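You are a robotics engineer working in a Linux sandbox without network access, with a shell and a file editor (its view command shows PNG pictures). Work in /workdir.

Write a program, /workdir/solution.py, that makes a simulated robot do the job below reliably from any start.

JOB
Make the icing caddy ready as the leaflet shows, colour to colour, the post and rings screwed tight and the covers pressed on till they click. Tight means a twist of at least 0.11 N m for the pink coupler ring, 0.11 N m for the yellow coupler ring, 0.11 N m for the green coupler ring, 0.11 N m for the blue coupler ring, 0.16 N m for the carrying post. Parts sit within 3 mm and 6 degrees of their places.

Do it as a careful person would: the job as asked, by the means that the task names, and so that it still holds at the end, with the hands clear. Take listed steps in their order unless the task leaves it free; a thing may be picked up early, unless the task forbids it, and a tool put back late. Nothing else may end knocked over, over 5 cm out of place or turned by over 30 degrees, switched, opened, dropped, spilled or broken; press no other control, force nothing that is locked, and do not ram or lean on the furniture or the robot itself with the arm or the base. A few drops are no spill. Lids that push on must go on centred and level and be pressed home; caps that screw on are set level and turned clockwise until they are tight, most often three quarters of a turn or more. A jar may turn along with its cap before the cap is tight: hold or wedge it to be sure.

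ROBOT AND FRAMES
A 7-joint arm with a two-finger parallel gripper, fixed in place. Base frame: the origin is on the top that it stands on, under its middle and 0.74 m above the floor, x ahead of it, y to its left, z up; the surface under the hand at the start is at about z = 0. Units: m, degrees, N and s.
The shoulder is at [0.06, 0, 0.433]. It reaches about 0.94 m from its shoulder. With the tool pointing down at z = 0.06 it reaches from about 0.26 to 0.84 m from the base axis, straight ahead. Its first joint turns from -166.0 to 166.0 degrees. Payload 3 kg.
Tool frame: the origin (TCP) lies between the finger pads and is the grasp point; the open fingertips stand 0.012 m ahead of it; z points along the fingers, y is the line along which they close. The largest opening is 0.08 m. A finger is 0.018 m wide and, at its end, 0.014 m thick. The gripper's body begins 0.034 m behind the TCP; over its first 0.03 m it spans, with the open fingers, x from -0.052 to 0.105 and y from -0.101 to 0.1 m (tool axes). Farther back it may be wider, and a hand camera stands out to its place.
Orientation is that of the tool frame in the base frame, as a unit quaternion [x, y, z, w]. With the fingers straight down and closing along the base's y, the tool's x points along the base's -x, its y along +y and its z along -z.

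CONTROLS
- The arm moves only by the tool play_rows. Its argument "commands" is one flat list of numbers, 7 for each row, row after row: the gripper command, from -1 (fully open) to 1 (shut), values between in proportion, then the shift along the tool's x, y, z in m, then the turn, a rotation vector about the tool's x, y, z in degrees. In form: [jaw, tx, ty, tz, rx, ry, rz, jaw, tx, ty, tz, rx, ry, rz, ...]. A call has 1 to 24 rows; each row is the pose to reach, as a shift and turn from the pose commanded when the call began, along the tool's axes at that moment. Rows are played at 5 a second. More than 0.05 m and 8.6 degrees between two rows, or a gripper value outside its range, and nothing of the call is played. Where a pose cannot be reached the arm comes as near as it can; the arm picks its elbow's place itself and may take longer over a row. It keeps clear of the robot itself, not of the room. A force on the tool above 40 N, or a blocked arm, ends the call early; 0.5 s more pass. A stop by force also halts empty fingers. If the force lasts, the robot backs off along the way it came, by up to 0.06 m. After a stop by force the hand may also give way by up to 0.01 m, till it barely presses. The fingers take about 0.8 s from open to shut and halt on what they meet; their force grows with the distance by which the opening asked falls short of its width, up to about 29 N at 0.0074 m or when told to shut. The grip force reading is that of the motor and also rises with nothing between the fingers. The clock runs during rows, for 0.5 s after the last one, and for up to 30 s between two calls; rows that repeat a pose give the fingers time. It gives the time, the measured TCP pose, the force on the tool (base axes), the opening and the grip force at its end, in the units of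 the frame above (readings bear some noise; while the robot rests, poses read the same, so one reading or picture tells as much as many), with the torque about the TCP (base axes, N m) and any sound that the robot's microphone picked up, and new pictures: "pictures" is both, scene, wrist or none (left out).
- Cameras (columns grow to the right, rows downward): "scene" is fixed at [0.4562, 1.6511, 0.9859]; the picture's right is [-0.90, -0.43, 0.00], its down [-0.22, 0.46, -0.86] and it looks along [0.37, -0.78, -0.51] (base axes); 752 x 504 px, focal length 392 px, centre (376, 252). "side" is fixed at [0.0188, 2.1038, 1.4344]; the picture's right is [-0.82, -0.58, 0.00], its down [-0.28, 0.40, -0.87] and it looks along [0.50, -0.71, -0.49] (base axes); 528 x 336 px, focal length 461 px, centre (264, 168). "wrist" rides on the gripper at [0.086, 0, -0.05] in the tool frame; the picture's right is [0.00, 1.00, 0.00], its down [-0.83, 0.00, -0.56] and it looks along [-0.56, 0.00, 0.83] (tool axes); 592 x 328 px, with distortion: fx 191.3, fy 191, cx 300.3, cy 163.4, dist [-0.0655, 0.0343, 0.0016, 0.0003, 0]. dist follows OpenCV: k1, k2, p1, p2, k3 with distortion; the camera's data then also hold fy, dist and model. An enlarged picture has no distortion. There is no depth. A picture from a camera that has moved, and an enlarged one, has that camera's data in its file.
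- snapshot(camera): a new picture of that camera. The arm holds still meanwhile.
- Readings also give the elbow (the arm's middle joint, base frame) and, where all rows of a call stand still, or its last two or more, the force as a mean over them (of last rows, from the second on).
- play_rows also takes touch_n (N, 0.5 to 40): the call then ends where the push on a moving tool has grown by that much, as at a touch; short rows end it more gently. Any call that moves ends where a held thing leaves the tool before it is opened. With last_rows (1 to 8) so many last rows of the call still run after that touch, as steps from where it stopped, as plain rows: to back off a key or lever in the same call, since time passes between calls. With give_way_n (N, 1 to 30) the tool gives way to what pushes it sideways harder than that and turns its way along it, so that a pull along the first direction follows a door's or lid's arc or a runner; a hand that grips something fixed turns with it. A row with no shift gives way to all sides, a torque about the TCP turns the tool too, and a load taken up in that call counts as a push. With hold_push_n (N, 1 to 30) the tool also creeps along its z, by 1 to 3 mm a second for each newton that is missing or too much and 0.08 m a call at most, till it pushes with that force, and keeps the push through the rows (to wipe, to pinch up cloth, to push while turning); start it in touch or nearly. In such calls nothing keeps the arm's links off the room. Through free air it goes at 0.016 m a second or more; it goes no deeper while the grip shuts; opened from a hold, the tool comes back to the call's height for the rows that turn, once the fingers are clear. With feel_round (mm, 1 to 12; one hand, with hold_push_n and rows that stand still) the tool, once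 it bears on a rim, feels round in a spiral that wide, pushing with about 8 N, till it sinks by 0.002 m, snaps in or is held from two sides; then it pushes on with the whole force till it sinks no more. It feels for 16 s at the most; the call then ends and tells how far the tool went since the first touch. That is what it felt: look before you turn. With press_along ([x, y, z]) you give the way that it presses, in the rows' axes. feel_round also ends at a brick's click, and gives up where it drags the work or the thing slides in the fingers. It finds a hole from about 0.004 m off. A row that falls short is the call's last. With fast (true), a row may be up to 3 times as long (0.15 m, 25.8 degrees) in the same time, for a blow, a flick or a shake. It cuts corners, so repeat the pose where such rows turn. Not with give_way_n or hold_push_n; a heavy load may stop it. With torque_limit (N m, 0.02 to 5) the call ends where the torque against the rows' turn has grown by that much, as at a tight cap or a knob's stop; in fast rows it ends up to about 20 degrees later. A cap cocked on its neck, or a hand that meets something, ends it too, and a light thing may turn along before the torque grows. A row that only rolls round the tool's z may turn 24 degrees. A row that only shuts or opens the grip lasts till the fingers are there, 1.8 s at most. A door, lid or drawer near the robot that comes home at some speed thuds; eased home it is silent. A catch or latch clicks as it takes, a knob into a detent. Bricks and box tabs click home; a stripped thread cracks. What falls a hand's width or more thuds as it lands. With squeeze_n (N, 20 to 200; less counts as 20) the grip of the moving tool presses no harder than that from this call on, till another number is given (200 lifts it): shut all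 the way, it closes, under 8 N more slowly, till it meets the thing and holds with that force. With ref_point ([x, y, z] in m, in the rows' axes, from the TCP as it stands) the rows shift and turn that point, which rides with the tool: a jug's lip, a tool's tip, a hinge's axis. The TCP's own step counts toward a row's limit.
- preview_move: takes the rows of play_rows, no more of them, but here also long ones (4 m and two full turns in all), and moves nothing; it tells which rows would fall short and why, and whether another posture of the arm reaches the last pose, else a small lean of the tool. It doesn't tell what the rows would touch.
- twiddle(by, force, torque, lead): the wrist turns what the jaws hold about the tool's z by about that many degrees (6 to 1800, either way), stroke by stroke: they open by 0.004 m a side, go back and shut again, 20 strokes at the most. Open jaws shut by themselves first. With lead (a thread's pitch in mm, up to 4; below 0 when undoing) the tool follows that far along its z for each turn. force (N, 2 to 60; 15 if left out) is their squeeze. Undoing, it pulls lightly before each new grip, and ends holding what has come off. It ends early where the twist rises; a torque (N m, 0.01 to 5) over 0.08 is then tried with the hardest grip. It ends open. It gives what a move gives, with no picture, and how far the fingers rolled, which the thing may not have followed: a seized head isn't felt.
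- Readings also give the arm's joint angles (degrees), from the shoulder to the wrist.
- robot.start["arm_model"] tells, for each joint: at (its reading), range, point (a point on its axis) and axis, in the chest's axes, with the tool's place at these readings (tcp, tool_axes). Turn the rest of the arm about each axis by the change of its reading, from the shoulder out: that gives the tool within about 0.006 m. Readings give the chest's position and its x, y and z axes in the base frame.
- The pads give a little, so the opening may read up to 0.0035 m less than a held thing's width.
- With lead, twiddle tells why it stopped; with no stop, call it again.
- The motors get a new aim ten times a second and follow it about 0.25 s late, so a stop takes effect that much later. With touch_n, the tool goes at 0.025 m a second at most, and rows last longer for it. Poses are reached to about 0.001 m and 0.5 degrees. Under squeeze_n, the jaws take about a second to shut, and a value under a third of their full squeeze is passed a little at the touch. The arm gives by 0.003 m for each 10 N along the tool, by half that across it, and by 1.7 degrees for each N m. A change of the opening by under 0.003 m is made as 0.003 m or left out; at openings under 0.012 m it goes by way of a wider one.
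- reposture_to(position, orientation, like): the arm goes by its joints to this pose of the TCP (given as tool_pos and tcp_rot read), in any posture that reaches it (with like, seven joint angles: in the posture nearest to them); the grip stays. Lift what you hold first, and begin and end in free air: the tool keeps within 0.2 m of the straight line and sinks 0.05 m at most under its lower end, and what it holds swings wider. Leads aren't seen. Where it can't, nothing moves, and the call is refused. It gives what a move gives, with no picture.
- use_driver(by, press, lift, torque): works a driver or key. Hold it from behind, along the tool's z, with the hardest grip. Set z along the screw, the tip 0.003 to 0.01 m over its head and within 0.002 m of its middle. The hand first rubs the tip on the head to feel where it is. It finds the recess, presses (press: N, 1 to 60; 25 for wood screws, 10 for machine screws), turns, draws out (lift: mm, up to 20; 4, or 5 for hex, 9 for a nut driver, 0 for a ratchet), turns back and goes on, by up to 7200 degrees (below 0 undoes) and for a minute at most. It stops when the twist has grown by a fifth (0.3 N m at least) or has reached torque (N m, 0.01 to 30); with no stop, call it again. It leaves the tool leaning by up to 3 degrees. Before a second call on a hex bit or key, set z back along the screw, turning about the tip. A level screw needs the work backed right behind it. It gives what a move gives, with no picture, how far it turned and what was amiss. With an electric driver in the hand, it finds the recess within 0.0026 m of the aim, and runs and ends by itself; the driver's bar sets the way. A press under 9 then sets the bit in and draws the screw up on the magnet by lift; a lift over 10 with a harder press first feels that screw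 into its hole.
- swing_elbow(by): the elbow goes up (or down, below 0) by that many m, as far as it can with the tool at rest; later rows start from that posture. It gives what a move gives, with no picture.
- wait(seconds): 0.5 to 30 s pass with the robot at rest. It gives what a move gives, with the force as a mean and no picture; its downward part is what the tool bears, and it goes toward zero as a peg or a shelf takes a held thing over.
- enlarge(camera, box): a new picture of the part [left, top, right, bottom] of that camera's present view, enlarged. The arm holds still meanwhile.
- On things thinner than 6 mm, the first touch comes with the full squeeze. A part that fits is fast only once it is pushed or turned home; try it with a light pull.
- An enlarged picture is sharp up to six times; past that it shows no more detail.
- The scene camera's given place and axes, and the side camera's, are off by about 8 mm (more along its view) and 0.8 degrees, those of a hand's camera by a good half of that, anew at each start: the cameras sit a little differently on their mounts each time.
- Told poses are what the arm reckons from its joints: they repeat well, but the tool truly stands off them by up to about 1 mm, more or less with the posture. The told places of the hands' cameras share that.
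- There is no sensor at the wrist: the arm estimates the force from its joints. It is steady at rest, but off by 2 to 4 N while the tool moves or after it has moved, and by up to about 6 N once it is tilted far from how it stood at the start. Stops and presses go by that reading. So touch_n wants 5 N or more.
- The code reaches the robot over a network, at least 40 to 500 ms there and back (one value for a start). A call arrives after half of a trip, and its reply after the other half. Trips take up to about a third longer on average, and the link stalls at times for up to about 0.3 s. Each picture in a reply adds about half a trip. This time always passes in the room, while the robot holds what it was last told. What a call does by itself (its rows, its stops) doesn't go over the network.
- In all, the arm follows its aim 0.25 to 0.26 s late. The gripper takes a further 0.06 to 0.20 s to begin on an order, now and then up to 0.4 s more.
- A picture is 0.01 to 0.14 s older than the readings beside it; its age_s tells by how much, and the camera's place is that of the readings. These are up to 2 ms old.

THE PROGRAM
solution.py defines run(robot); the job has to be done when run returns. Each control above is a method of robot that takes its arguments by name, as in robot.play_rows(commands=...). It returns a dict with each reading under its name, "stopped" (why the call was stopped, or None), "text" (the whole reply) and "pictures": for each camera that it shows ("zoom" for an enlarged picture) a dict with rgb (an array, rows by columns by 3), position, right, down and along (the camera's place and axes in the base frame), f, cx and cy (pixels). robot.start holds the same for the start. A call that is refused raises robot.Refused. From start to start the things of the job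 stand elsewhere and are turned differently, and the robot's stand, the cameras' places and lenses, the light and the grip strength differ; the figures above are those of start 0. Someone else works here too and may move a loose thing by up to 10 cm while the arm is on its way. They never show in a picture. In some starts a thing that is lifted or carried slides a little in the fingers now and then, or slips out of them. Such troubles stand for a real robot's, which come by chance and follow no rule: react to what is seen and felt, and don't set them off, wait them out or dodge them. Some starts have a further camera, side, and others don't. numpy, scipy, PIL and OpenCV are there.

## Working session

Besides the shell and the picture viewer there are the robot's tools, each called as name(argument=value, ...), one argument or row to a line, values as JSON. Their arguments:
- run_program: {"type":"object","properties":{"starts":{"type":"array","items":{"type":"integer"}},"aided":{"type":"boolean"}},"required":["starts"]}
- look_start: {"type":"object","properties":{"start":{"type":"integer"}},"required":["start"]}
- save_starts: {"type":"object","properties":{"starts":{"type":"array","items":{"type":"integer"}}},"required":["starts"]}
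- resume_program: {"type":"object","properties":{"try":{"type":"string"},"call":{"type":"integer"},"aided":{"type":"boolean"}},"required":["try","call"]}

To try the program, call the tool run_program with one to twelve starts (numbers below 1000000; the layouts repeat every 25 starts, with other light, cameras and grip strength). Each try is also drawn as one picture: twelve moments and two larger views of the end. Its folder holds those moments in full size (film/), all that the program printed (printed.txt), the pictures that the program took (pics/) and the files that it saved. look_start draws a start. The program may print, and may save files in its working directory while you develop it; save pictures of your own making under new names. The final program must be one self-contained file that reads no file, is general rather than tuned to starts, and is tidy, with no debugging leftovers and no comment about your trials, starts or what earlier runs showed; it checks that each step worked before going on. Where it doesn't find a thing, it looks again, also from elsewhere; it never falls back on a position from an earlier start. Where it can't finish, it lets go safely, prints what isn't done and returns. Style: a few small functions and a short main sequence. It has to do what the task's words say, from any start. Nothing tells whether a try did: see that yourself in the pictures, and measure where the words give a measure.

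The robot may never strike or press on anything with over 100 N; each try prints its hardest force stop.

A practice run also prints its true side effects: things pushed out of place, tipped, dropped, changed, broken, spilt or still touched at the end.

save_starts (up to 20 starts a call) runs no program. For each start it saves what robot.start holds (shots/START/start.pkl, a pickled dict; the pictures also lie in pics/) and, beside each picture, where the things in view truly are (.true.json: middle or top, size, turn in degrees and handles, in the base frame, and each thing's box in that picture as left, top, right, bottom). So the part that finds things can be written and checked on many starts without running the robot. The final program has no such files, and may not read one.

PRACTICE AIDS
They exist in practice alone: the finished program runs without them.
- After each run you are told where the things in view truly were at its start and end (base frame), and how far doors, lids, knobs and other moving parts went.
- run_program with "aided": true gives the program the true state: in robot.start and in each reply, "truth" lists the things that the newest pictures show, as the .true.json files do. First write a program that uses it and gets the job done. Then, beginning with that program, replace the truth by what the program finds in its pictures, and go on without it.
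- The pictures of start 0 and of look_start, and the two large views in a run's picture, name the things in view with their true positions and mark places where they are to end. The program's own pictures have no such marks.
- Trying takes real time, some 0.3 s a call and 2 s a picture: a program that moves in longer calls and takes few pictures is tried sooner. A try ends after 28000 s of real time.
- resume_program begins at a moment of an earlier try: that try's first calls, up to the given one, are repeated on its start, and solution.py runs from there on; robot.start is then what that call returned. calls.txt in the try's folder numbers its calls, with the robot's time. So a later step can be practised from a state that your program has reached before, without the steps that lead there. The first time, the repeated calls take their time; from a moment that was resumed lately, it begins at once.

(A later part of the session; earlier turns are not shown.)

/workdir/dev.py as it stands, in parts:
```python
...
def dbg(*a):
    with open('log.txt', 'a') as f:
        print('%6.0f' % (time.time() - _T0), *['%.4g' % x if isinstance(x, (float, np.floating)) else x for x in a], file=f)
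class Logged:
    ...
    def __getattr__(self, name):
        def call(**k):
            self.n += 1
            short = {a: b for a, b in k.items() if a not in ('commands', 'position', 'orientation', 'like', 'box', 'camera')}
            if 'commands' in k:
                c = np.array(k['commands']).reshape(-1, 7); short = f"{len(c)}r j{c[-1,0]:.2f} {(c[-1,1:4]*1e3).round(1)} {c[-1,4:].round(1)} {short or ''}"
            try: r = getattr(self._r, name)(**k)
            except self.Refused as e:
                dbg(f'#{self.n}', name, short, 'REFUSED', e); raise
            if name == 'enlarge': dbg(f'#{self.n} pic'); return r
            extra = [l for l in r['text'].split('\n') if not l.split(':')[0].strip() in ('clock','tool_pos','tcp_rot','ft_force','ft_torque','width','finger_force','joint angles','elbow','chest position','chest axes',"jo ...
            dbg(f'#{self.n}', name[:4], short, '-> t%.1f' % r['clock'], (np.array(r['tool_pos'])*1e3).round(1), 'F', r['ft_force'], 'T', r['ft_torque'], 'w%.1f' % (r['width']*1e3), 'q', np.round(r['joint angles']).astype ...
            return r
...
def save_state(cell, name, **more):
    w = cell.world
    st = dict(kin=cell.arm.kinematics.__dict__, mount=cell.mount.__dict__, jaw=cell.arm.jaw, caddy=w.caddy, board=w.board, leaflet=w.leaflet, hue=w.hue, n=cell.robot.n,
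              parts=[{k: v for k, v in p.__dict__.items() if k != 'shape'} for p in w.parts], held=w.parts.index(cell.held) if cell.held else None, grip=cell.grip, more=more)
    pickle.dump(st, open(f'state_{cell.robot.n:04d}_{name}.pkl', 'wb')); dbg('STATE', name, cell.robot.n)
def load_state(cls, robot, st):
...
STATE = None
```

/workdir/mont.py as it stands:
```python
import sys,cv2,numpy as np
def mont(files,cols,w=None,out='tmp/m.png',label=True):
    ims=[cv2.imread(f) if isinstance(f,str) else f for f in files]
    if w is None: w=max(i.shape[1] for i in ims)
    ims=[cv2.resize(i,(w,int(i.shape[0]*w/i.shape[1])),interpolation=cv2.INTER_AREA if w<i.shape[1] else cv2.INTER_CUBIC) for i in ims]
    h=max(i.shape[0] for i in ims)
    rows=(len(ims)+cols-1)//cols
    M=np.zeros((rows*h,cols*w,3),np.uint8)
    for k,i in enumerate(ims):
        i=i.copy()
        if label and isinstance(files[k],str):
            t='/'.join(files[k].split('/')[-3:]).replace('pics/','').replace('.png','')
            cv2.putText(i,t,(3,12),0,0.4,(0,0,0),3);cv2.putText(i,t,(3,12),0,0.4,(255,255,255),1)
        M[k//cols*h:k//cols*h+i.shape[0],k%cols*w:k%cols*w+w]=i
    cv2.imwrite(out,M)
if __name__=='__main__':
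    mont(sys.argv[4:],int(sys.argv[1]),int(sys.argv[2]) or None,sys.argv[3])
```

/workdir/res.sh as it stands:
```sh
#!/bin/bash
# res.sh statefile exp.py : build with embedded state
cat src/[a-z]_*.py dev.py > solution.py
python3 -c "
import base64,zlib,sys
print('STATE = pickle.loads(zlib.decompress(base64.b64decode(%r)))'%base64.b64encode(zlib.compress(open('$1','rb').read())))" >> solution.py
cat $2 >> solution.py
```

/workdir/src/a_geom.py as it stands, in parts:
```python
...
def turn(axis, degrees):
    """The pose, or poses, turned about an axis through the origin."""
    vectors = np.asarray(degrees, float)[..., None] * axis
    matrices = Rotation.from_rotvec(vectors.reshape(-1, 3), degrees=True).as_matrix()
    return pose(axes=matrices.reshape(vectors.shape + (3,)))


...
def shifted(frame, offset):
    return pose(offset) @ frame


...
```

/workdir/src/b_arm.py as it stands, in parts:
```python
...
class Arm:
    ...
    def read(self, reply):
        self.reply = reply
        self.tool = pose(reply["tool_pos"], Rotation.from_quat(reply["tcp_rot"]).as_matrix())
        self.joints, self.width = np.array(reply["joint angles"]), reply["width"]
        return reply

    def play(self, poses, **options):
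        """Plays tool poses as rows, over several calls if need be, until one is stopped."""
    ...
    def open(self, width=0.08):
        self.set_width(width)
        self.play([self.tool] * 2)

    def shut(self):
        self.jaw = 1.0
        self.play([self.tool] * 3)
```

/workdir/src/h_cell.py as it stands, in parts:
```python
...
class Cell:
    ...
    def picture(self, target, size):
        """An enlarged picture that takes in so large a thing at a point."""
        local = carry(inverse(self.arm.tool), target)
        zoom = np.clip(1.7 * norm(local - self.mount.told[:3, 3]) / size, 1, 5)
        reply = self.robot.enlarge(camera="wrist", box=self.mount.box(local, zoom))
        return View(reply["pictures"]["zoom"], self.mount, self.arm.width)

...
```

resume_program(
  try="008_start0",
  call=69,
)

```text
start 0: the program ran to its end; ended at 247 s after 41 calls; force stops 0; side effects: icing handle is still touched; picture: runs/009_start0/film.png
truly, at the start (base frame, m): pink icing bottle middle [0.823, 0.088, 0.065], turned -41.0 degrees; star piping tip middle [0.568, 0.435, 0.032], turned 21.0 degrees; yellow icing bottle middle [0.621, 0.047, 0.065], turned 122.0 degrees; star piping tip middle [0.6, 0.378, 0.032], turned -112.0 degrees; green icing bottle middle [0.728, 0.049, 0.065], turned -98.0 degrees; star piping tip middle [0.859, 0.221, 0.008], turned -45.0 degrees; blue icing bottle middle [0.55, 0.098, 0.065], turned -13.0 degrees; star piping tip middle [0.542, 0.474, 0.032], turned -160.0 degrees; pink coupler ring middle [0.439, 0.204, 0.023], turned 44.0 degrees; pink tip cover middle [0.471, 0.529, 0.028], turned -119.0 degrees; yellow coupler ring middle [0.24, 0.551, 0.023], turned -15.0 degrees; yellow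 tip cover middle [0.328, 0.337, 0.028], turned -72.0 degrees; green coupler ring middle [0.392, 0.646, 0.023], turned 88.0 degrees; green tip cover middle [0.392, 0.26, 0.028], turned -100.0 degrees; blue coupler ring middle [0.147, 0.44, 0.017], turned -48.0 degrees; blue tip cover middle [0.255, 0.428, 0.028], turned -89.0 degrees
truly, at the end (base frame, m): pink icing bottle middle [0.823, 0.088, 0.065], turned -41.0 degrees; star piping tip middle [0.568, 0.435, 0.032], turned 21.0 degrees; yellow icing bottle middle [0.621, 0.047, 0.065], turned 122.0 degrees; star piping tip middle [0.6, 0.378, 0.032], turned -112.0 degrees; green icing bottle middle [0.728, 0.049, 0.065], turned -98.0 degrees; star piping tip middle [0.859, 0.221, 0.008], turned -45.0 degrees; blue icing bottle middle [0.55, 0.098, 0.065], turned -13.0 degrees; star piping tip middle [0.542, 0.474, 0.032], turned -160.0 degrees; pink coupler ring middle [0.439, 0.204, 0.023], turned 45.0 degrees; pink tip cover middle [0.465, 0.53, 0.028], turned 170.0 degrees; yellow coupler ring middle [0.24, 0.551, 0.023], turned -14.0 degrees; yellow tip cover middle [0.325, 0.331, 0.028], turned -111.0 degrees; green coupler ring middle [0.392, 0.646, 0.023], turned 88.0 degrees; green tip cover middle [0.385, 0.259, 0.028], turned -171.0 degrees; blue coupler ring middle [0.147, 0.44, 0.017], turned -48.0 degrees; blue tip cover middle [0.249, 0.426, 0.028], turned -153.0 degrees
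```

```bash
cd /workdir && cat runs/009_start0/log.txt | cut -c1-330; ls runs/009_start0/pics
```

```text
    69 options post [None, np.float64(7.3), np.float64(11.5)]
    69 plan post False 3.341 45 0.032
    77 #70 play 24r j-0.10 [  27.1   -5.1 -101.4] [  33.7   -5.6 -116.4]  -> t177.7 [138.2 630.2 165.9] F [2.7, 1.8, 4.1] T [-0.29, 0.54, -0.15] w43.9 q [111  40 -25 111 -36  30 -26] 
    80 #71 play 12r j-0.10 [-18.1  18.2   1.5] [ 14.1   5.  -56.9]  -> t180.9 [118.2 625.7 150.8] F [0.7, 1.1, 3.4] T [-0.33, 0.27, -0.15] w43.9 q [116  42 -30 114 -66  22 -52] 
    82 #72 play 4r j-0.10 [-53.2   0.7  56.1] [ 0.3 -0.  -0.3]  -> t182.5 [117.6 624.7  72.9] F [0.7, 2.0, 2.7] T [-0.38, 0.3, -0.15] w43.9 q [117  54 -31 108 -68  17 -44] mean force: [0.66, 2.04, 2.85]
    82 #73 pic
    83 refit post 0.694 45.27 [-0.9633  3.6522 -0.0039]
    84 #74 play 3r j-0.10 [-15.4  -5.   19. ] [-0.7  0.   0.5]  -> t184.4 [117.2 629.8  48.4] F [1.1, -0.9, 3.2] T [-0.21, 0.51, 0.03] w43.9 q [116  58 -30 104 -67  17 -43] mean force: [1.03, 0.24, 3.18]
    86 #75 play 3r j-0.10 [-20.8  -0.3  21.5] [-0.3  0.1  0.2] {'touch_n': 9} -> t186.8 [116.5 629.7  18.9] F [1.3, 0.7, 4.2] T [-0.47, 0.54, -0.13] w43.9 q [115  62 -29 101 -67  18 -41] mean force: [1.37, 0.83, 4.09]
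    87 #76 play 3r j1.00 [ 0.  0. -0.] [-0.  0. -0.]  -> t188.3 [116.5 629.7  19. ] F [1.3, 1.1, 4.4] T [-0.44, 0.51, -0.1] w31.0 q [115  62 -29 101 -67  18 -41] mean force: [1.36, 0.8, 4.35]
    94 #77 play 24r j1.00 [123.3   5.9 -55.1] [  0.9 -79.7  64.8]  -> t194.0 [165.1 650.4 143.5] F [0.3, -0.2, -2.1] T [0.2, 0.0, -0.14] w30.8 q [  41   52   37  105   34   30 -116] 
    96 #78 play 3r j1.00 [-0.   0.7 -0.2] [ 0.2 -0.   0.1]  -> t195.4 [164.1 649.9 143.5] F [1.0, 1.4, -0.8] T [0.03, 0.13, 0.09] w31.0 q [  40   52   37  105   34   30 -116] mean force: [0.78, 1.23, -0.84]
    97 #79 pic
    97 grip post 0.8166 [-0.0388 -0.3304  1.1826] [ 0.1676 -1.4783 -0.1601]
    99 #80 play 3r j1.00 [15.  -0.1 14.7] [-0.4  1.4 -0.1]  -> t197.2 [164.5 649.5 122.3] F [-0.5, 1.7, -2.8] T [0.03, 0.09, 0.13] w30.8 q [  42   54   36  104   33   29 -115] mean force: [-0.05, 2.03, -2.09]
   102 #81 play 7r j1.00 [ 6.5 -0.2  7.3] [ 0.2 -0.2  0.3] {'touch_n': 5} -> t199.3 [164.9 649.7 113.3] F [-0.5, 1.7, 0.6] T [-0.1, 0.0, 0.0] w31.0 q [  42   56   35  103   33   28 -115] mean force: [-0.57, 1.56, 0.48]
   103 #82 play 2r j-0.10 [ 0. -0.  0.] [-0. -0.  0.]  -> t200.7 [164.9 649.7 113.3] F [-0.5, 1.7, 0.6] T [-0.09, -0.01, -0.01] w43.9 q [  42   56   35  103   33   28 -115] mean force: [-0.54, 1.68, 0.62]
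   105 #83 play 5r j-0.10 [-34.5   0.4 -36.2] [-0. -0.  0.]  -> t202.5 [164.  649.8 163.5] F [2.1, 2.2, -0.1] T [-0.18, 0.1, 0.23] w43.9 q [  41   49   37  106   33   31 -112] mean force: [0.87, 1.64, -0.29]
   105 STATE staged 83
   107 plan post True 0.8837 0 0.032
   109 #84 play 11r j-0.10 [-5.1 -0.3 -3.4] [ 0.4 43.7 -0.3]  -> t206.8 [163.9 650.3 169.3] F [0.5, 0.0, -0.2] T [0.07, 0.21, -0.08] w43.9 q [ 79  40   2 102  -2  38 -67] 
   111 #85 play 3r j-0.10 [-1.   0.1 -0.2] [-0.4 -0.  -0.1]  -> t208.2 [162.7 651.  169. ] F [1.9, 0.7, 1.0] T [-0.01, 0.28, -0.05] w43.9 q [ 78  40   3 101  -2  39 -68] mean force: [1.79, 0.8, 0.96]
   111 #86 pic
   111 refit post 0.7085 42.58 [ 1.8845 -1.2141 -0.0032]
   113 #87 play 6r j-0.10 [ 2.8  0.1 24.5] [ 0.2  0.3 25.3]  -> t210.6 [164.7 649.2 144.7] F [1.4, 0.2, 2.3] T [0.01, 0.01, -0.09] w43.9 q [ 82  42  -2 101   2  37 -45] mean force: [1.36, 0.43, 1.79]
   115 #88 play 3r j-0.10 [-0.3 -0.4 30.2] [ 0.1 -0.2  0.4] {'touch_n': 9} -> t213.0 [165.7 650.2 114.4] F [1.6, -0.4, 1.9] T [0.16, 0.17, -0.08] w43.9 q [ 82  46  -2  99   2  35 -45] mean force: [1.57, -0.32, 1.67]
   116 #89 play 3r j-0.10 [ 0.1  1.1 -0.1] [ 0.1 -0.2 -0.2]  -> t214.3 [164.6 649.2 114.4] F [1.2, 1.5, -0.3] T [-0.06, 0.24, -0.05] w43.9 q [ 82  46  -2 100   2  34 -44] mean force: [1.22, 1.6, -0.2]
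   117 #90 play 3r j-0.10 [-0.1 -0.4 -0.1] [-0.5  0.3 -0.2]  -> t215.7 [164.7 649.3 114.3] F [-0.3, 2.5, -0.6] T [-0.15, 0.0, -0.1] w43.9 q [ 82  46  -1  99   2  35 -45] mean force: [-0.2, 2.37, -0.52]
   119 #91 play 3r j1.00 [0. 0. 0.] [-0.  0. -0.]  -> t217.5 [164.7 649.4 114.4] F [-0.1, 2.5, -0.5] T [-0.14, -0.01, -0.1] w30.6 q [ 82  46  -1  99   2  35 -45] mean force: [-0.26, 2.5, -0.52]
   127 #92 play 22r j1.00 [504.9 -62.4 -83.4] [  0.3  -0.  -92.4]  -> t222.9 [504.1 271.3 199.4] F [2.0, 0.6, -1.6] T [0.04, 0.24, -0.17] w30.2 q [  19   19   12  133   -8   28 -180] 
   129 #93 play 3r j1.00 [ 1.3  0.2 12. ] [ 0.1  0.  -0.4]  -> t224.3 [505.2 272.  186.9] F [2.3, -0.8, 0.5] T [0.0, 0.09, -0.03] w30.2 q [  19   21   12  133   -9   27 -179] mean force: [2.19, -0.35, 0.19]
   130 #94 pic
   130 grip post 0.7708 [-0.3927 -0.0974  5.4366] [-0.0391 -0.4239  0.0003]
   130 caddy 0.9312 [ 0.0156 -0.1879 -0.0469]
   132 #95 play 3r j1.00 [-0.2  0.4 -1.9] [0.1 0.5 0.1]  -> t226.1 [505.5 271.2 189. ] F [2.2, -2.9, -0.8] T [0.21, 0.34, -0.1] w30.2 q [  18   20   12  133   -9   26 -180] mean force: [2.31, -2.9, -0.84]
   134 #96 play 3r j1.00 [ 0.1 -0.4  0.2] [-0.3 -0.2  0.1]  -> t227.4 [505.5 271.2 189. ] F [2.3, -2.9, -0.9] T [0.21, 0.36, -0.1] w30.2 q [  18   21   12  133   -9   26 -180] mean force: [2.33, -2.91, -0.86]
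   135 #97 play 3r j1.00 [ 0.1 -0.4  0.2] [-0.3 -0.2  0.1]  -> t228.8 [505.  271.8 188.6] F [1.7, -1.2, -0.2] T [0.14, 0.21, -0.25] w30.2 q [  19   21   12  133   -9   26 -179] mean force: [1.66, -1.15, -0.14]
   136 #98 pic
   136 grip post 0.7794 [-0.2675 -0.0347  0.2149] [-0.0429  0.0415  0.0006]
   136 caddy 0.9298 [-0.2462 -0.1363 -0.0377]
   138 #99 play 3r j1.00 [ 0.2  0.3 -0.4] [ 0.3 -0.   0. ]  -> t230.6 [505.3 272.2 189.4] F [2.1, -0.8, -1.8] T [0.16, 0.25, -0.11] w30.2 q [  19   21   12  133   -9   27 -180] mean force: [2.08, -0.8, -1.67]
   140 #100 play 3r j1.00 [-0.3  0.4  0.4] [0.2 0.4 0. ]  -> t232.0 [505.7 271.2 189. ] F [0.5, -0.3, 0.7] T [0.0, 0.02, -0.07] w30.2 q [  18   21   12  133   -9   26 -180] mean force: [0.63, -0.42, 0.51]
   141 #101 play 3r j1.00 [ 0.  -0.6 -0. ] [-0.2 -0.2  0. ]  -> t233.4 [505.3 272.2 188.6] F [1.7, -0.2, 0.9] T [-0.08, 0.16, -0.1] w30.2 q [  18   21   12  133   -9   26 -180] mean force: [1.68, -0.2, 0.86]
   142 #102 play 1r j1.00 [0. 0. 0.] [-0.  0. -0.]  -> t234.3 [505.4 272.2 188.6] F [1.8, -0.2, 0.9] T [-0.08, 0.16, -0.1] w30.2 q [  18   21   12  133   -9   26 -180] mean force: [1.77, -0.2, 0.91]
   143 #103 play 1r j1.00 [ 0. -0.  0.] [-0.  0. -0.]  -> t235.3 [505.4 272.2 188.6] F [1.8, -0.2, 1.0] T [-0.08, 0.16, -0.09] w30.2 q [  18   21   12  133   -9   26 -180] mean force: [1.77, -0.2, 0.94]
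   145 #104 play 1r j1.00 [ 0. -0.  0.] [-0.  0. -0.]  -> t236.3 [505.3 272.2 188.6] F [1.8, -0.2, 1.0] T [-0.07, 0.16, -0.09] w30.2 q [  18   21   12  133   -9   26 -180] mean force: [1.75, -0.22, 0.94]
   145 STATE over_stud 104
   150 #105 play 13r j1.00 [-0.5  0.5 21.5] [-0.2 -0.2  0. ] {'touch_n': 6} -> t239.1 [505.2 271.5 172.1] F [1.3, 1.2, 0.7] T [-0.08, 0.18, -0.13] w30.2 q [  19   23   11  133  -11   25 -178] stopped in row 10: the force on the tool changed by as much as was asked; the commanded pose now lies on the row's line, as far along as t
   150 foot [-0.     -0.0007  0.005 ]
   151 #106 pic
   151 STATE touch 106
   161 #107 play 6r j1.00 [-0.  0.  0.] [-0. -0. 90.] {'hold_push_n': 6, 'torque_limit': 0.2} -> t242.6 [505.  271.4 171.7] F [-1.0, -0.9, 4.7] T [-0.02, 0.18, -0.08] w30.2 q [ 36  23  -4 133   3  25 -98] 
   161 foot [-0.0007 -0.0002  0.0046]
   166 #108 play 6r j1.00 [-0.  0. -0.] [-0. -0. 90.] {'hold_push_n': 6, 'torque_limit': 0.2} -> t244.6 [504.4 271.1 171.4] F [-4.0, -2.6, 5.5] T [-0.06, -0.02, 0.04] w30.2 q [ 52  24 -19 132  17  26 -18] 
   166 foot [ 0.0001 -0.0004  0.0043]
   171 #109 play 6r j1.00 [ 0. -0.  0.] [-0.  0. 90.] {'hold_push_n': 6, 'torque_limit': 0.2} -> t246.5 [504.4 271.6 171.1] F [-1.8, 2.2, 4.4] T [-0.22, 0.32, -0.21] w30.2 q [ 68  28 -33 131  32  29  62] 
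   171 foot [-0.     -0.0012  0.004 ]
   173 #110 pic
   173 STATE turned 110
096_zoom.json
096_zoom.png
103_zoom.json
103_zoom.png
111_zoom.json
111_zoom.png
121_zoom.json
121_zoom.png
125_zoom.json
125_zoom.png
134_zoom.json
134_zoom.png
138_zoom.json
138_zoom.png
```

```bash
cd /workdir && python3 mont.py 2 1400 tmp/a.png runs/009_start0/pics/{111,121,134,138}_zoom.png
```

```text
(no output)
```

View /workdir/tmp/a.png

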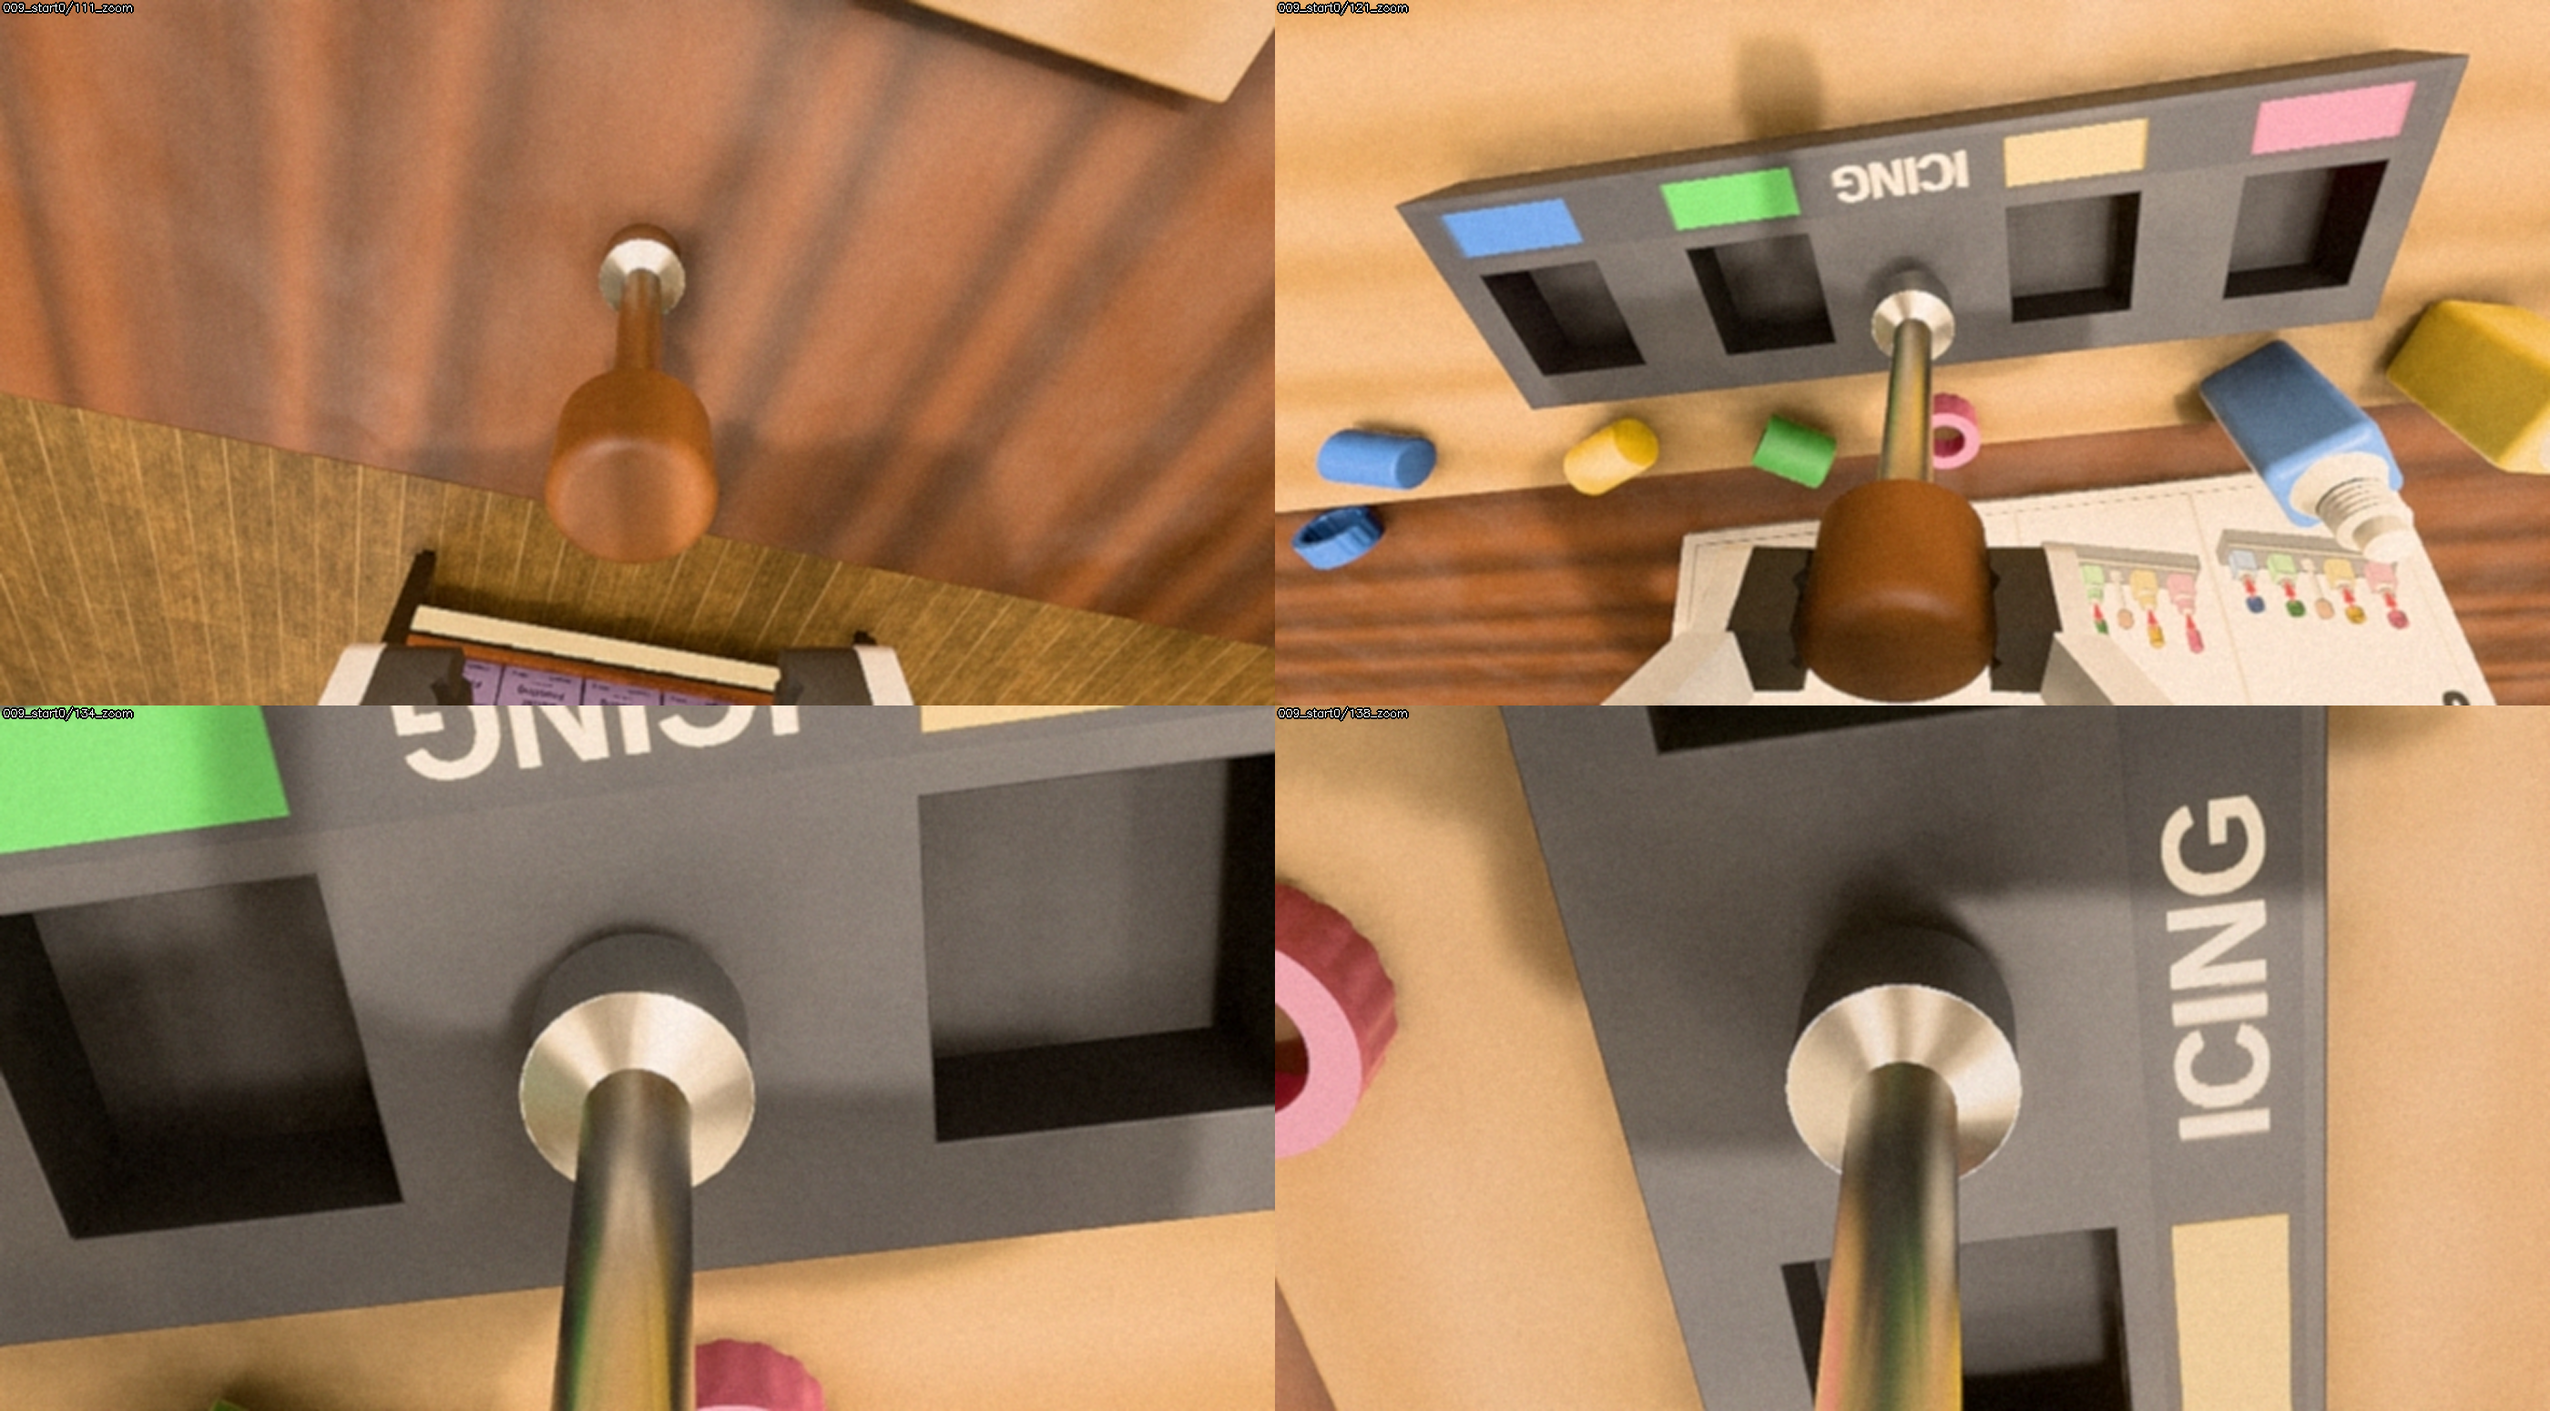

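```bash
cd /workdir
cat > exp6.py <<'E'

def run(robot):
    robot = Logged(robot)
    cell = load_state(Cell, robot, STATE); W, arm = cell.world, cell.arm
    dbg(robot.start['text'])
    for _ in range(3):
        r = arm.read(robot.twiddle(by=720, force=15, torque=0.22, lead=1.25))
        dbg('foot', (arm.tool @ cell.grip)[:3, 3] - W.caddy[:3, 3])
        dbg({k: v for k, v in r.items() if k not in ('text', 'pictures')})
    save_state(cell, 'tw')
    cell.picture(W.caddy[:3, 3], 0.08)
E
./res.sh runs/009_start0/state_0110_turned.pkl exp6.py
```

```text
(no output)
```

resume_program(
  try="009_start0",
  call=109,
)

```text
start 0: the program ran to its end; ended at 357 s after 4 calls; force stops 0; side effects: none; picture: runs/010_start0/film.png
truly, at the start (base frame, m): pink icing bottle middle [0.823, 0.088, 0.065], turned -41.0 degrees; star piping tip middle [0.568, 0.435, 0.032], turned 21.0 degrees; yellow icing bottle middle [0.621, 0.047, 0.065], turned 122.0 degrees; star piping tip middle [0.6, 0.378, 0.032], turned -112.0 degrees; green icing bottle middle [0.728, 0.049, 0.065], turned -98.0 degrees; star piping tip middle [0.859, 0.221, 0.008], turned -45.0 degrees; blue icing bottle middle [0.55, 0.098, 0.065], turned -13.0 degrees; star piping tip middle [0.542, 0.474, 0.032], turned -160.0 degrees; pink coupler ring middle [0.439, 0.204, 0.023], turned 44.0 degrees; pink tip cover middle [0.471, 0.529, 0.028], turned -119.0 degrees; yellow coupler ring middle [0.24, 0.551, 0.023], turned -15.0 degrees; yellow tip cover middle [0.328, 0.337, 0.028], turned -72.0 degrees; green coupler ring middle [0.392, 0.646, 0.023], turned 88.0 degrees; green tip cover middle [0.392, 0.26, 0.028], turned -100.0 degrees; blue coupler ring middle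 [0.147, 0.44, 0.017], turned -48.0 degrees; blue tip cover middle [0.255, 0.428, 0.028], turned -89.0 degrees
truly, at the end (base frame, m): pink icing bottle middle [0.823, 0.088, 0.065], turned -41.0 degrees; star piping tip middle [0.568, 0.435, 0.032], turned 21.0 degrees; yellow icing bottle middle [0.621, 0.047, 0.065], turned 122.0 degrees; star piping tip middle [0.6, 0.378, 0.032], turned -112.0 degrees; green icing bottle middle [0.728, 0.049, 0.065], turned -98.0 degrees; star piping tip middle [0.859, 0.221, 0.008], turned -45.0 degrees; blue icing bottle middle [0.55, 0.098, 0.065], turned -13.0 degrees; star piping tip middle [0.542, 0.474, 0.032], turned -160.0 degrees; pink coupler ring middle [0.439, 0.204, 0.023], turned 45.0 degrees; pink tip cover middle [0.465, 0.53, 0.028], turned 170.0 degrees; yellow coupler ring middle [0.24, 0.551, 0.023], turned -14.0 degrees; yellow tip cover middle [0.325, 0.331, 0.028], turned -111.0 degrees; green coupler ring middle [0.392, 0.646, 0.023], turned 88.0 degrees; green tip cover middle [0.385, 0.259, 0.028], turned -171.0 degrees; blue coupler ring middle [0.147, 0.44, 0.017], turned -48.0 degrees; blue tip cover middle [0.249, 0.426, 0.028], turned -153.0 degrees
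```

```bash
cd /workdir && cat runs/010_start0/log.txt | cut -c1-900
```

```text
    85 clock: 245.9
tool_pos: [0.5045, 0.2717, 0.1666]
tcp_rot: [0.445, 0.896, -0.001, 0.003]
ft_force: [1.2, 2.7, 3.9]
ft_torque: [-0.3, 0.48, -0.11]
width: 0.0306
finger_force: 28.4
joint angles: [68.8, 28.9, -34.0, 130.8, 33.5, 28.8, 60.9]
elbow: [0.1798, 0.1821, 0.677]
joints allow a turn about the tool's z of: [80.0, -330.0]
chest position: [0.0, 0.0, 0.4329]
chest axes: [[1.0, 0.0, 0.0], [0.0, 1.0, 0.0], [0.0, 0.0, 1.0]]
   165 #111 twid {'by': 720, 'force': 15, 'torque': 0.22, 'lead': 1.25} -> t297.4 [505.3 271.7 163.1] F [2.4, 0.1, 0.5] T [0.06, 0.38, -0.07] w47.9 q [ 51  25 -18 132  18  25  72] mean force: [1.96, 0.19, 0.3] | fingers rolled: 720.0 | strokes: 5
   165 foot [-0.     -0.0018 -0.004 ]
   165 {'stopped': None, 'clock': 297.4, 'tool_pos': [0.5053, 0.2717, 0.1631], 'tcp_rot': [0.448, 0.894, -0.004, -0.001], 'ft_force': [2.4, 0.1, 0.5], 'mean force': [1.96, 0.19, 0.3], 'ft_torque': [0.06, 0.38, -0.07], 'width': 0.0479, 'finger_force': 0.0, 'joint angles': [51.2, 25.4, -17.9, 131.7, 17.5, 25.4, 72.3], 'elbow': [0.209, 0.1448, 0.685], 'chest position': [0.0, 0.0, 0.4329], 'chest axes': [[1.0, 0.0, 0.0], [0.0, 1.0, 0.0], [0.0, 0.0, 1.0]], 'fingers rolled': 720.0, 'strokes': 5}
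   229 #112 twid {'by': 720, 'force': 15, 'torque': 0.22, 'lead': 1.25} -> t343.8 [504.9 271.6 161.9] F [1.0, -0.3, 0.0] T [-0.01, 0.05, -0.13] w47.9 q [ 35  24  -4 132   2  24 -12] mean force: [1.03, -0.48, -0.06] | fingers rolled: 424.0 | strokes: 5 | stopped: the twist at the wrist rose to the torque asked for
   229 foot [ 0.0009 -0.0007 -0.0052]
   229 {'stopped': 'the twist at the wrist rose to the torque asked for', 'clock': 343.8, 'tool_pos': [0.5049, 0.2716, 0.1619], 'tcp_rot': [-0.361, 0.933, -0.005, 0.0], 'ft_force': [1.0, -0.3, 0.0], 'mean force': [1.03, -0.48, -0.06], 'ft_torque': [-0.01, 0.05, -0.13], 'width': 0.0479, 'finger_force': 0.1, 'joint angles': [35.4, 24.2, -3.5, 132.3, 2.0, 23.6, -11.9], 'elbow': [0.23, 0.1138, 0.6879], 'chest position': [0.0, 0.0, 0.4329], 'chest axes': [[1.0, 0.0, 0.0], [0.0, 1.0, 0.0], [0.0, 0.0, 1.0]], 'fingers rolled': 424.0, 'strokes': 5}
   246 #113 twid {'by': 720, 'force': 15, 'torque': 0.22, 'lead': 1.25} -> t356.5 [505.1 271.8 161.9] F [1.0, -0.1, 0.5] T [0.03, 0.1, 0.03] w47.9 q [ 36  24  -4 132   3  24  -9] mean force: [0.99, 0.2, 0.47] | fingers rolled: 2.0 | strokes: 2 | stopped: the twist at the wrist rose to the torque asked for
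   246 foot [ 0.0012 -0.0002 -0.0052]
   246 {'stopped': 'the twist at the wrist rose to the torque asked for', 'clock': 356.5, 'tool_pos': [0.5051, 0.2718, 0.1619], 'tcp_rot': [-0.331, 0.943, -0.004, 0.001], 'ft_force': [1.0, -0.1, 0.5], 'mean force': [0.99, 0.2, 0.47], 'ft_torque': [0.03, 0.1, 0.03], 'width': 0.0479, 'finger_force': 0.0, 'joint angles': [35.6, 24.2, -3.7, 132.2, 2.6, 23.7, -8.9], 'elbow': [0.2301, 0.115, 0.6879], 'chest position': [0.0, 0.0, 0.4329], 'chest axes': [[1.0, 0.0, 0.0], [0.0, 1.0, 0.0], [0.0, 0.0, 1.0]], 'fingers rolled': 2.0, 'strokes': 2}
   246 STATE tw 113
   246 #114 pic
```

```bash
cd /workdir
cat > exp6.py <<'E'

def run(robot):
    robot = Logged(robot)
    cell = load_state(Cell, robot, STATE); W, arm = cell.world, cell.arm
    home = arm.tool.copy()
    for k in range(6):
        arm.open(0.042)
        arm.play(arm.tool @ turn(Z, -np.arange(1, 11) * 23))
        arm.shut()
        arm.play(arm.tool @ turn(Z, np.arange(1, 16) * 230 / 15), hold_push_n=4, torque_limit=0.12)
        if arm.reply['stopped']: break
    dbg(arm.reply['text'])
    for k in range(6):
        arm.play([arm.tool @ turn(Z, 3)] * 2)
    for k in range(4):
        arm.play([arm.tool @ turn(Z, 5), arm.tool @ turn(Z, 10), arm.tool @ turn(Z, 10)])
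    arm.open(0.042)
E
./res.sh runs/009_start0/state_0110_turned.pkl exp6.py
```

```text
(no output)
```

resume_program(
  try="009_start0",
  call=109,
)

```text
start 0: the program ran to its end; ended at 300 s after 27 calls; force stops 0; side effects: none; picture: runs/011_start0/film.png
truly, at the start (base frame, m): pink icing bottle middle [0.823, 0.088, 0.065], turned -41.0 degrees; star piping tip middle [0.568, 0.435, 0.032], turned 21.0 degrees; yellow icing bottle middle [0.621, 0.047, 0.065], turned 122.0 degrees; star piping tip middle [0.6, 0.378, 0.032], turned -112.0 degrees; green icing bottle middle [0.728, 0.049, 0.065], turned -98.0 degrees; star piping tip middle [0.859, 0.221, 0.008], turned -45.0 degrees; blue icing bottle middle [0.55, 0.098, 0.065], turned -13.0 degrees; star piping tip middle [0.542, 0.474, 0.032], turned -160.0 degrees; pink coupler ring middle [0.439, 0.204, 0.023], turned 44.0 degrees; pink tip cover middle [0.471, 0.529, 0.028], turned -119.0 degrees; yellow coupler ring middle [0.24, 0.551, 0.023], turned -15.0 degrees; yellow tip cover middle [0.328, 0.337, 0.028], turned -72.0 degrees; green coupler ring middle [0.392, 0.646, 0.023], turned 88.0 degrees; green tip cover middle [0.392, 0.26, 0.028], turned -100.0 degrees; blue coupler ring middle [0.147, 0.44, 0.017], turned -48.0 degrees; blue tip cover middle [0.255, 0.428, 0.028], turned -89.0 degrees
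truly, at the end (base frame, m): pink icing bottle middle [0.823, 0.088, 0.065], turned -41.0 degrees; star piping tip middle [0.568, 0.435, 0.032], turned 21.0 degrees; yellow icing bottle middle [0.621, 0.047, 0.065], turned 122.0 degrees; star piping tip middle [0.6, 0.378, 0.032], turned -112.0 degrees; green icing bottle middle [0.728, 0.049, 0.065], turned -98.0 degrees; star piping tip middle [0.859, 0.221, 0.008], turned -45.0 degrees; blue icing bottle middle [0.55, 0.098, 0.065], turned -13.0 degrees; star piping tip middle [0.542, 0.474, 0.032], turned -160.0 degrees; pink coupler ring middle [0.439, 0.204, 0.023], turned 45.0 degrees; pink tip cover middle [0.465, 0.53, 0.028], turned 170.0 degrees; yellow coupler ring middle [0.24, 0.551, 0.023], turned -14.0 degrees; yellow tip cover middle [0.325, 0.331, 0.028], turned -111.0 degrees; green coupler ring middle [0.392, 0.646, 0.023], turned 88.0 degrees; green tip cover middle [0.385, 0.259, 0.028], turned -171.0 degrees; blue coupler ring middle [0.147, 0.44, 0.017], turned -48.0 degrees; blue tip cover middle [0.249, 0.426, 0.028], turned -153.0 degrees
```

```bash
cd /workdir && cat runs/011_start0/log.txt | cut -c1-400
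```

```text
     6 #111 play 2r j-0.05 [-0.  0.  0.] [0. 0. 0.]  -> t248.0 [504.5 271.7 166.5] F [2.7, 0.1, 1.3] T [-0.15, 0.24, -0.09] w41.6 q [ 69  29 -34 131  34  29  61] mean force: [2.8, 0.29, 1.49]
     8 #112 play 10r j-0.05 [0. 0. 0.] [ -0.  -0. 130.]  -> t250.8 [504.8 271.4 164.9] F [0.2, -1.4, -0.7] T [0.2, 0.17, -0.03] w41.6 q [  20   24   10  132  -11   24 -138] 
    10 #113 play 3r j1.00 [0. 0. 0.] [-0.  0.  0.]  -> t252.6 [504.8 271.3 164.8] F [0.4, 0.5, -1.3] T [0.03, 0.14, -0.08] w30.8 q [  21   24   10  132  -10   24 -138] mean force: [0.35, 0.52, -1.26]
    20 #114 play 15r j1.00 [0. 0. 0.] [   0.    0. -130.] {'hold_push_n': 4, 'torque_limit': 0.12} -> t257.5 [504.9 271.4 164.1] F [0.4, -0.5, 3.0] T [-0.11, 0.3, -0.09] w30.8 q [ 64  28 -30 131  29  27  64] 
    22 #115 play 2r j-0.05 [-0.  0.  0.] [0. 0. 0.]  -> t258.9 [504.7 271.3 163. ] F [-0.2, -0.5, 1.5] T [0.01, 0.0, -0.12] w41.8 q [ 64  28 -29 131  29  27  63] mean force: [-0.09, -0.13, 1.54]
    24 #116 play 10r j-0.05 [-0.  0.  0.] [ -0.   0. 130.]  -> t261.7 [505.2 271.  163.3] F [1.9, -0.6, -0.5] T [0.04, 0.22, -0.06] w41.8 q [  16   25   14  132  -15   24 -136] 
    26 #117 play 3r j1.00 [-0.  0.  0.] [ 0. -0. -0.]  -> t263.2 [505.1 271.4 163.3] F [0.9, -1.0, -0.6] T [0.07, 0.04, -0.07] w30.8 q [  16   25   14  132  -15   24 -135] mean force: [1.11, -0.92, -0.65]
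    34 #118 play 15r j1.00 [-0.  0.  0.] [   0.    0. -130.] {'hold_push_n': 4, 'torque_limit': 0.12} -> t267.4 [504.6 271.6 162.5] F [-0.8, 2.0, 4.8] T [0.0, 0.11, -0.13] w30.8 q [ 60  27 -26 131  26  26  66] 
    36 #119 play 2r j-0.05 [0. 0. 0.] [-0. -0. -0.]  -> t269.2 [504.9 271.7 162.4] F [0.9, -0.6, 1.1] T [0.02, 0.07, -0.12] w41.8 q [ 60  27 -26 131  27  26  66] mean force: [0.67, -0.36, 1.15]
    38 #120 play 10r j-0.05 [ 0. -0.  0.] [  0.  -0. 130.]  -> t271.9 [504.9 271.  161.5] F [1.1, 1.8, -0.9] T [-0.17, 0.15, -0.16] w41.8 q [  10   26   19  132  -20   24 -132] 
    40 #121 play 3r j1.00 [ 0. -0.  0.] [-0.  0. -0.]  -> t273.7 [504.7 271.4 161.4] F [0.2, 2.4, 0.6] T [-0.25, 0.1, -0.07] w31.0 q [  10   26   19  132  -20   24 -132] mean force: [0.23, 2.5, 0.59]
    49 #122 play 15r j1.00 [-0.  0.  0.] [  -0.    0. -130.] {'hold_push_n': 4, 'torque_limit': 0.12} -> t277.7 [505.1 271.3 160.3] F [-1.0, -0.7, 5.6] T [0.08, 0.33, 0.0] w31.0 q [ 56  27 -22 132  23  26  68] 
    50 #123 play 2r j-0.05 [0. 0. 0.] [ 0. -0. -0.]  -> t279.2 [504.6 271.  159.5] F [0.1, -0.6, 0.4] T [0.04, 0.14, -0.05] w41.9 q [ 56  27 -22 132  23  25  68] mean force: [-0.11, -0.82, 1.67]
    52 #124 play 10r j-0.05 [-0. -0.  0.] [  0.  -0. 130.]  -> t282.0 [505.  270.7 159.5] F [1.2, 1.3, 0.6] T [-0.15, 0.2, -0.2] w41.9 q [   7   27   22  132  -24   25 -129] 
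    54 #125 play 3r j1.00 [-0.  0. -0.] [-0. -0.  0.]  -> t283.8 [504.9 271.2 159.5] F [2.3, 1.2, -0.4] T [-0.04, 0.35, -0.14] w31.0 q [   7   27   22  132  -24   25 -129] mean force: [2.09, 1.03, -0.5]
    60 #126 play 15r j1.00 [ 0. -0.  0.] [   0.   -0. -130.] {'hold_push_n': 4, 'torque_limit': 0.12} -> t286.4 [504.6 270.9 159.2] F [1.1, 0.2, 1.3] T [-0.03, 0.13, -0.14] w31.0 q [ 25  25   6 132  -6  23 -49] stopped in row 7: the torque grew by the amount asked; the commanded pose is now the measured one
    60 clock: 286.4
tool_pos: [0.5046, 0.2709, 0.1592]
tcp_rot: [-0.672, 0.74, -0.001, 0.0]
ft_force: [1.1, 0.2, 1.3]
ft_torque: [-0.03, 0.13, -0.14]
width: 0.031
finger_force: 28.7
joint angles: [25.1, 24.6, 5.6, 132.3, -6.2, 23.3, -48.6]
elbow: [0.2428, 0.0952, 0.6861]
joints allow a turn about the tool's z of: [210.0, -200.0]
chest position: [0.0, 0.0, 0.4329]
chest axes: [[1.0, 0.0, 0.0], [0.0, 1.0, 0.0], [0.0, 0.0, 1.0]]
stopped in row 7: the torque grew by the amount asked; the commanded pose is now the measured one
    62 #127 play 2r j1.00 [-0. -0. -0.] [-0. -0.  3.]  -> t287.6 [504.5 270.9 159.2] F [0.5, -0.1, -1.0] T [-0.06, 0.1, -0.13] w31.0 q [ 26  25   5 132  -6  23 -46] 
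    64 #128 play 2r j1.00 [0. 0. 0.] [-0.  0.  3.]  -> t288.8 [504.5 270.9 159.2] F [0.9, 0.5, -1.4] T [-0.04, 0.15, -0.09] w31.0 q [ 26  24   4 132  -5  23 -44] 
    66 #129 play 2r j1.00 [0. 0. 0.] [-0. -0.  3.]  -> t290.0 [504.5 270.9 159.2] F [1.0, -0.7, -0.3] T [0.02, 0.22, -0.04] w31.0 q [ 27  24   4 132  -5  23 -41] 
    68 #130 play 2r j1.00 [-0.  0.  0.] [0. 0. 3.]  -> t291.1 [504.5 270.9 159.1] F [-1.0, -0.3, -0.3] T [-0.03, -0.09, -0.14] w31.0 q [ 28  24   4 132  -4  23 -38] 
    70 #131 play 2r j1.00 [-0.  0.  0.] [0. 0. 3.]  -> t292.3 [504.5 270.9 159.1] F [0.0, 0.3, 1.2] T [-0.04, 0.12, -0.12] w31.0 q [ 28  24   3 132  -3  23 -36] 
    72 #132 play 2r j1.00 [0. 0. 0.] [ 0. -0.  3.]  -> t293.5 [504.5 270.9 159.1] F [-0.4, 1.5, 0.6] T [-0.25, 0.07, -0.07] w31.0 q [ 29  24   2 132  -3  23 -33] 
    74 #133 play 3r j1.00 [ 0. -0.  0.] [-0.  0. 10.]  -> t294.8 [504.4 270.9 159.1] F [0.9, 0.1, 0.6] T [-0.06, 0.03, -0.08] w31.0 q [ 31  24   1 132  -1  23 -24] 
    76 #134 play 3r j1.00 [-0.  0.  0.] [ 0.  0. 10.]  -> t296.2 [504.4 271.  159.1] F [0.4, 1.8, 0.1] T [-0.18, 0.1, -0.13] w31.0 q [ 33  24  -1 132   1  23 -16] 
    79 #135 play 3r j1.00 [-0. -0. -0.] [-0. -0. 10.]  -> t297.6 [504.3 271.  159. ] F [0.9, 2.0, -0.3] T [-0.14, 0.2, -0.18] w31.0 q [ 35  24  -3 132   3  23  -7] 
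    81 #136 play 3r j1.00 [ 0. -0.  0.] [ 0. -0. 10.]  -> t298.9 [504.3 271.1 159. ] F [2.0, 0.5, -0.9] T [0.04, 0.31, -0.16] w31.0 q [ 37  25  -5 132   5  23   1] 
    83 #137 play 2r j-0.05 [ 0. -0.  0.] [-0. -0.  0.]  -> t300.3 [504.5 271.4 158.7] F [2.2, 0.3, -1.1] T [0.03, 0.31, -0.15] w41.9 q [ 37  25  -5 132   5  23   1] mean force: [2.04, 0.28, -1.06]
```

```bash
cd /workdir && cat > exp6.py <<'E'

def run(robot):
    robot = Logged(robot)
    cell = load_state(Cell, robot, STATE); W, arm = cell.world, cell.arm
    home = arm.tool.copy()
    for k in range(6):
        arm.open(0.042)
        arm.play(home @ turn(Z, -np.arange(1, 11) * 23))
        arm.shut()
        arm.play(arm.tool @ turn(Z, np.arange(1, 16) * 230 / 15), torque_limit=0.25)
        if arm.reply['stopped']: break
        home = shifted(home, -Z * 0.0008)
    for k in range(8):
        arm.play([arm.tool @ turn(Z, 3)] * 2)
    for k in range(6):
        arm.play([arm.tool @ turn(Z, 5), arm.tool @ turn(Z, 10), arm.tool @ turn(Z, 10)])
    arm.open(0.042)
E
./res.sh runs/009_start0/state_0110_turned.pkl exp6.py
sed -i 's/{c\[-1,4:\].round(1)}/{c[-1,4:].round(1)}/' dev.py
```

```text
(no output)
```

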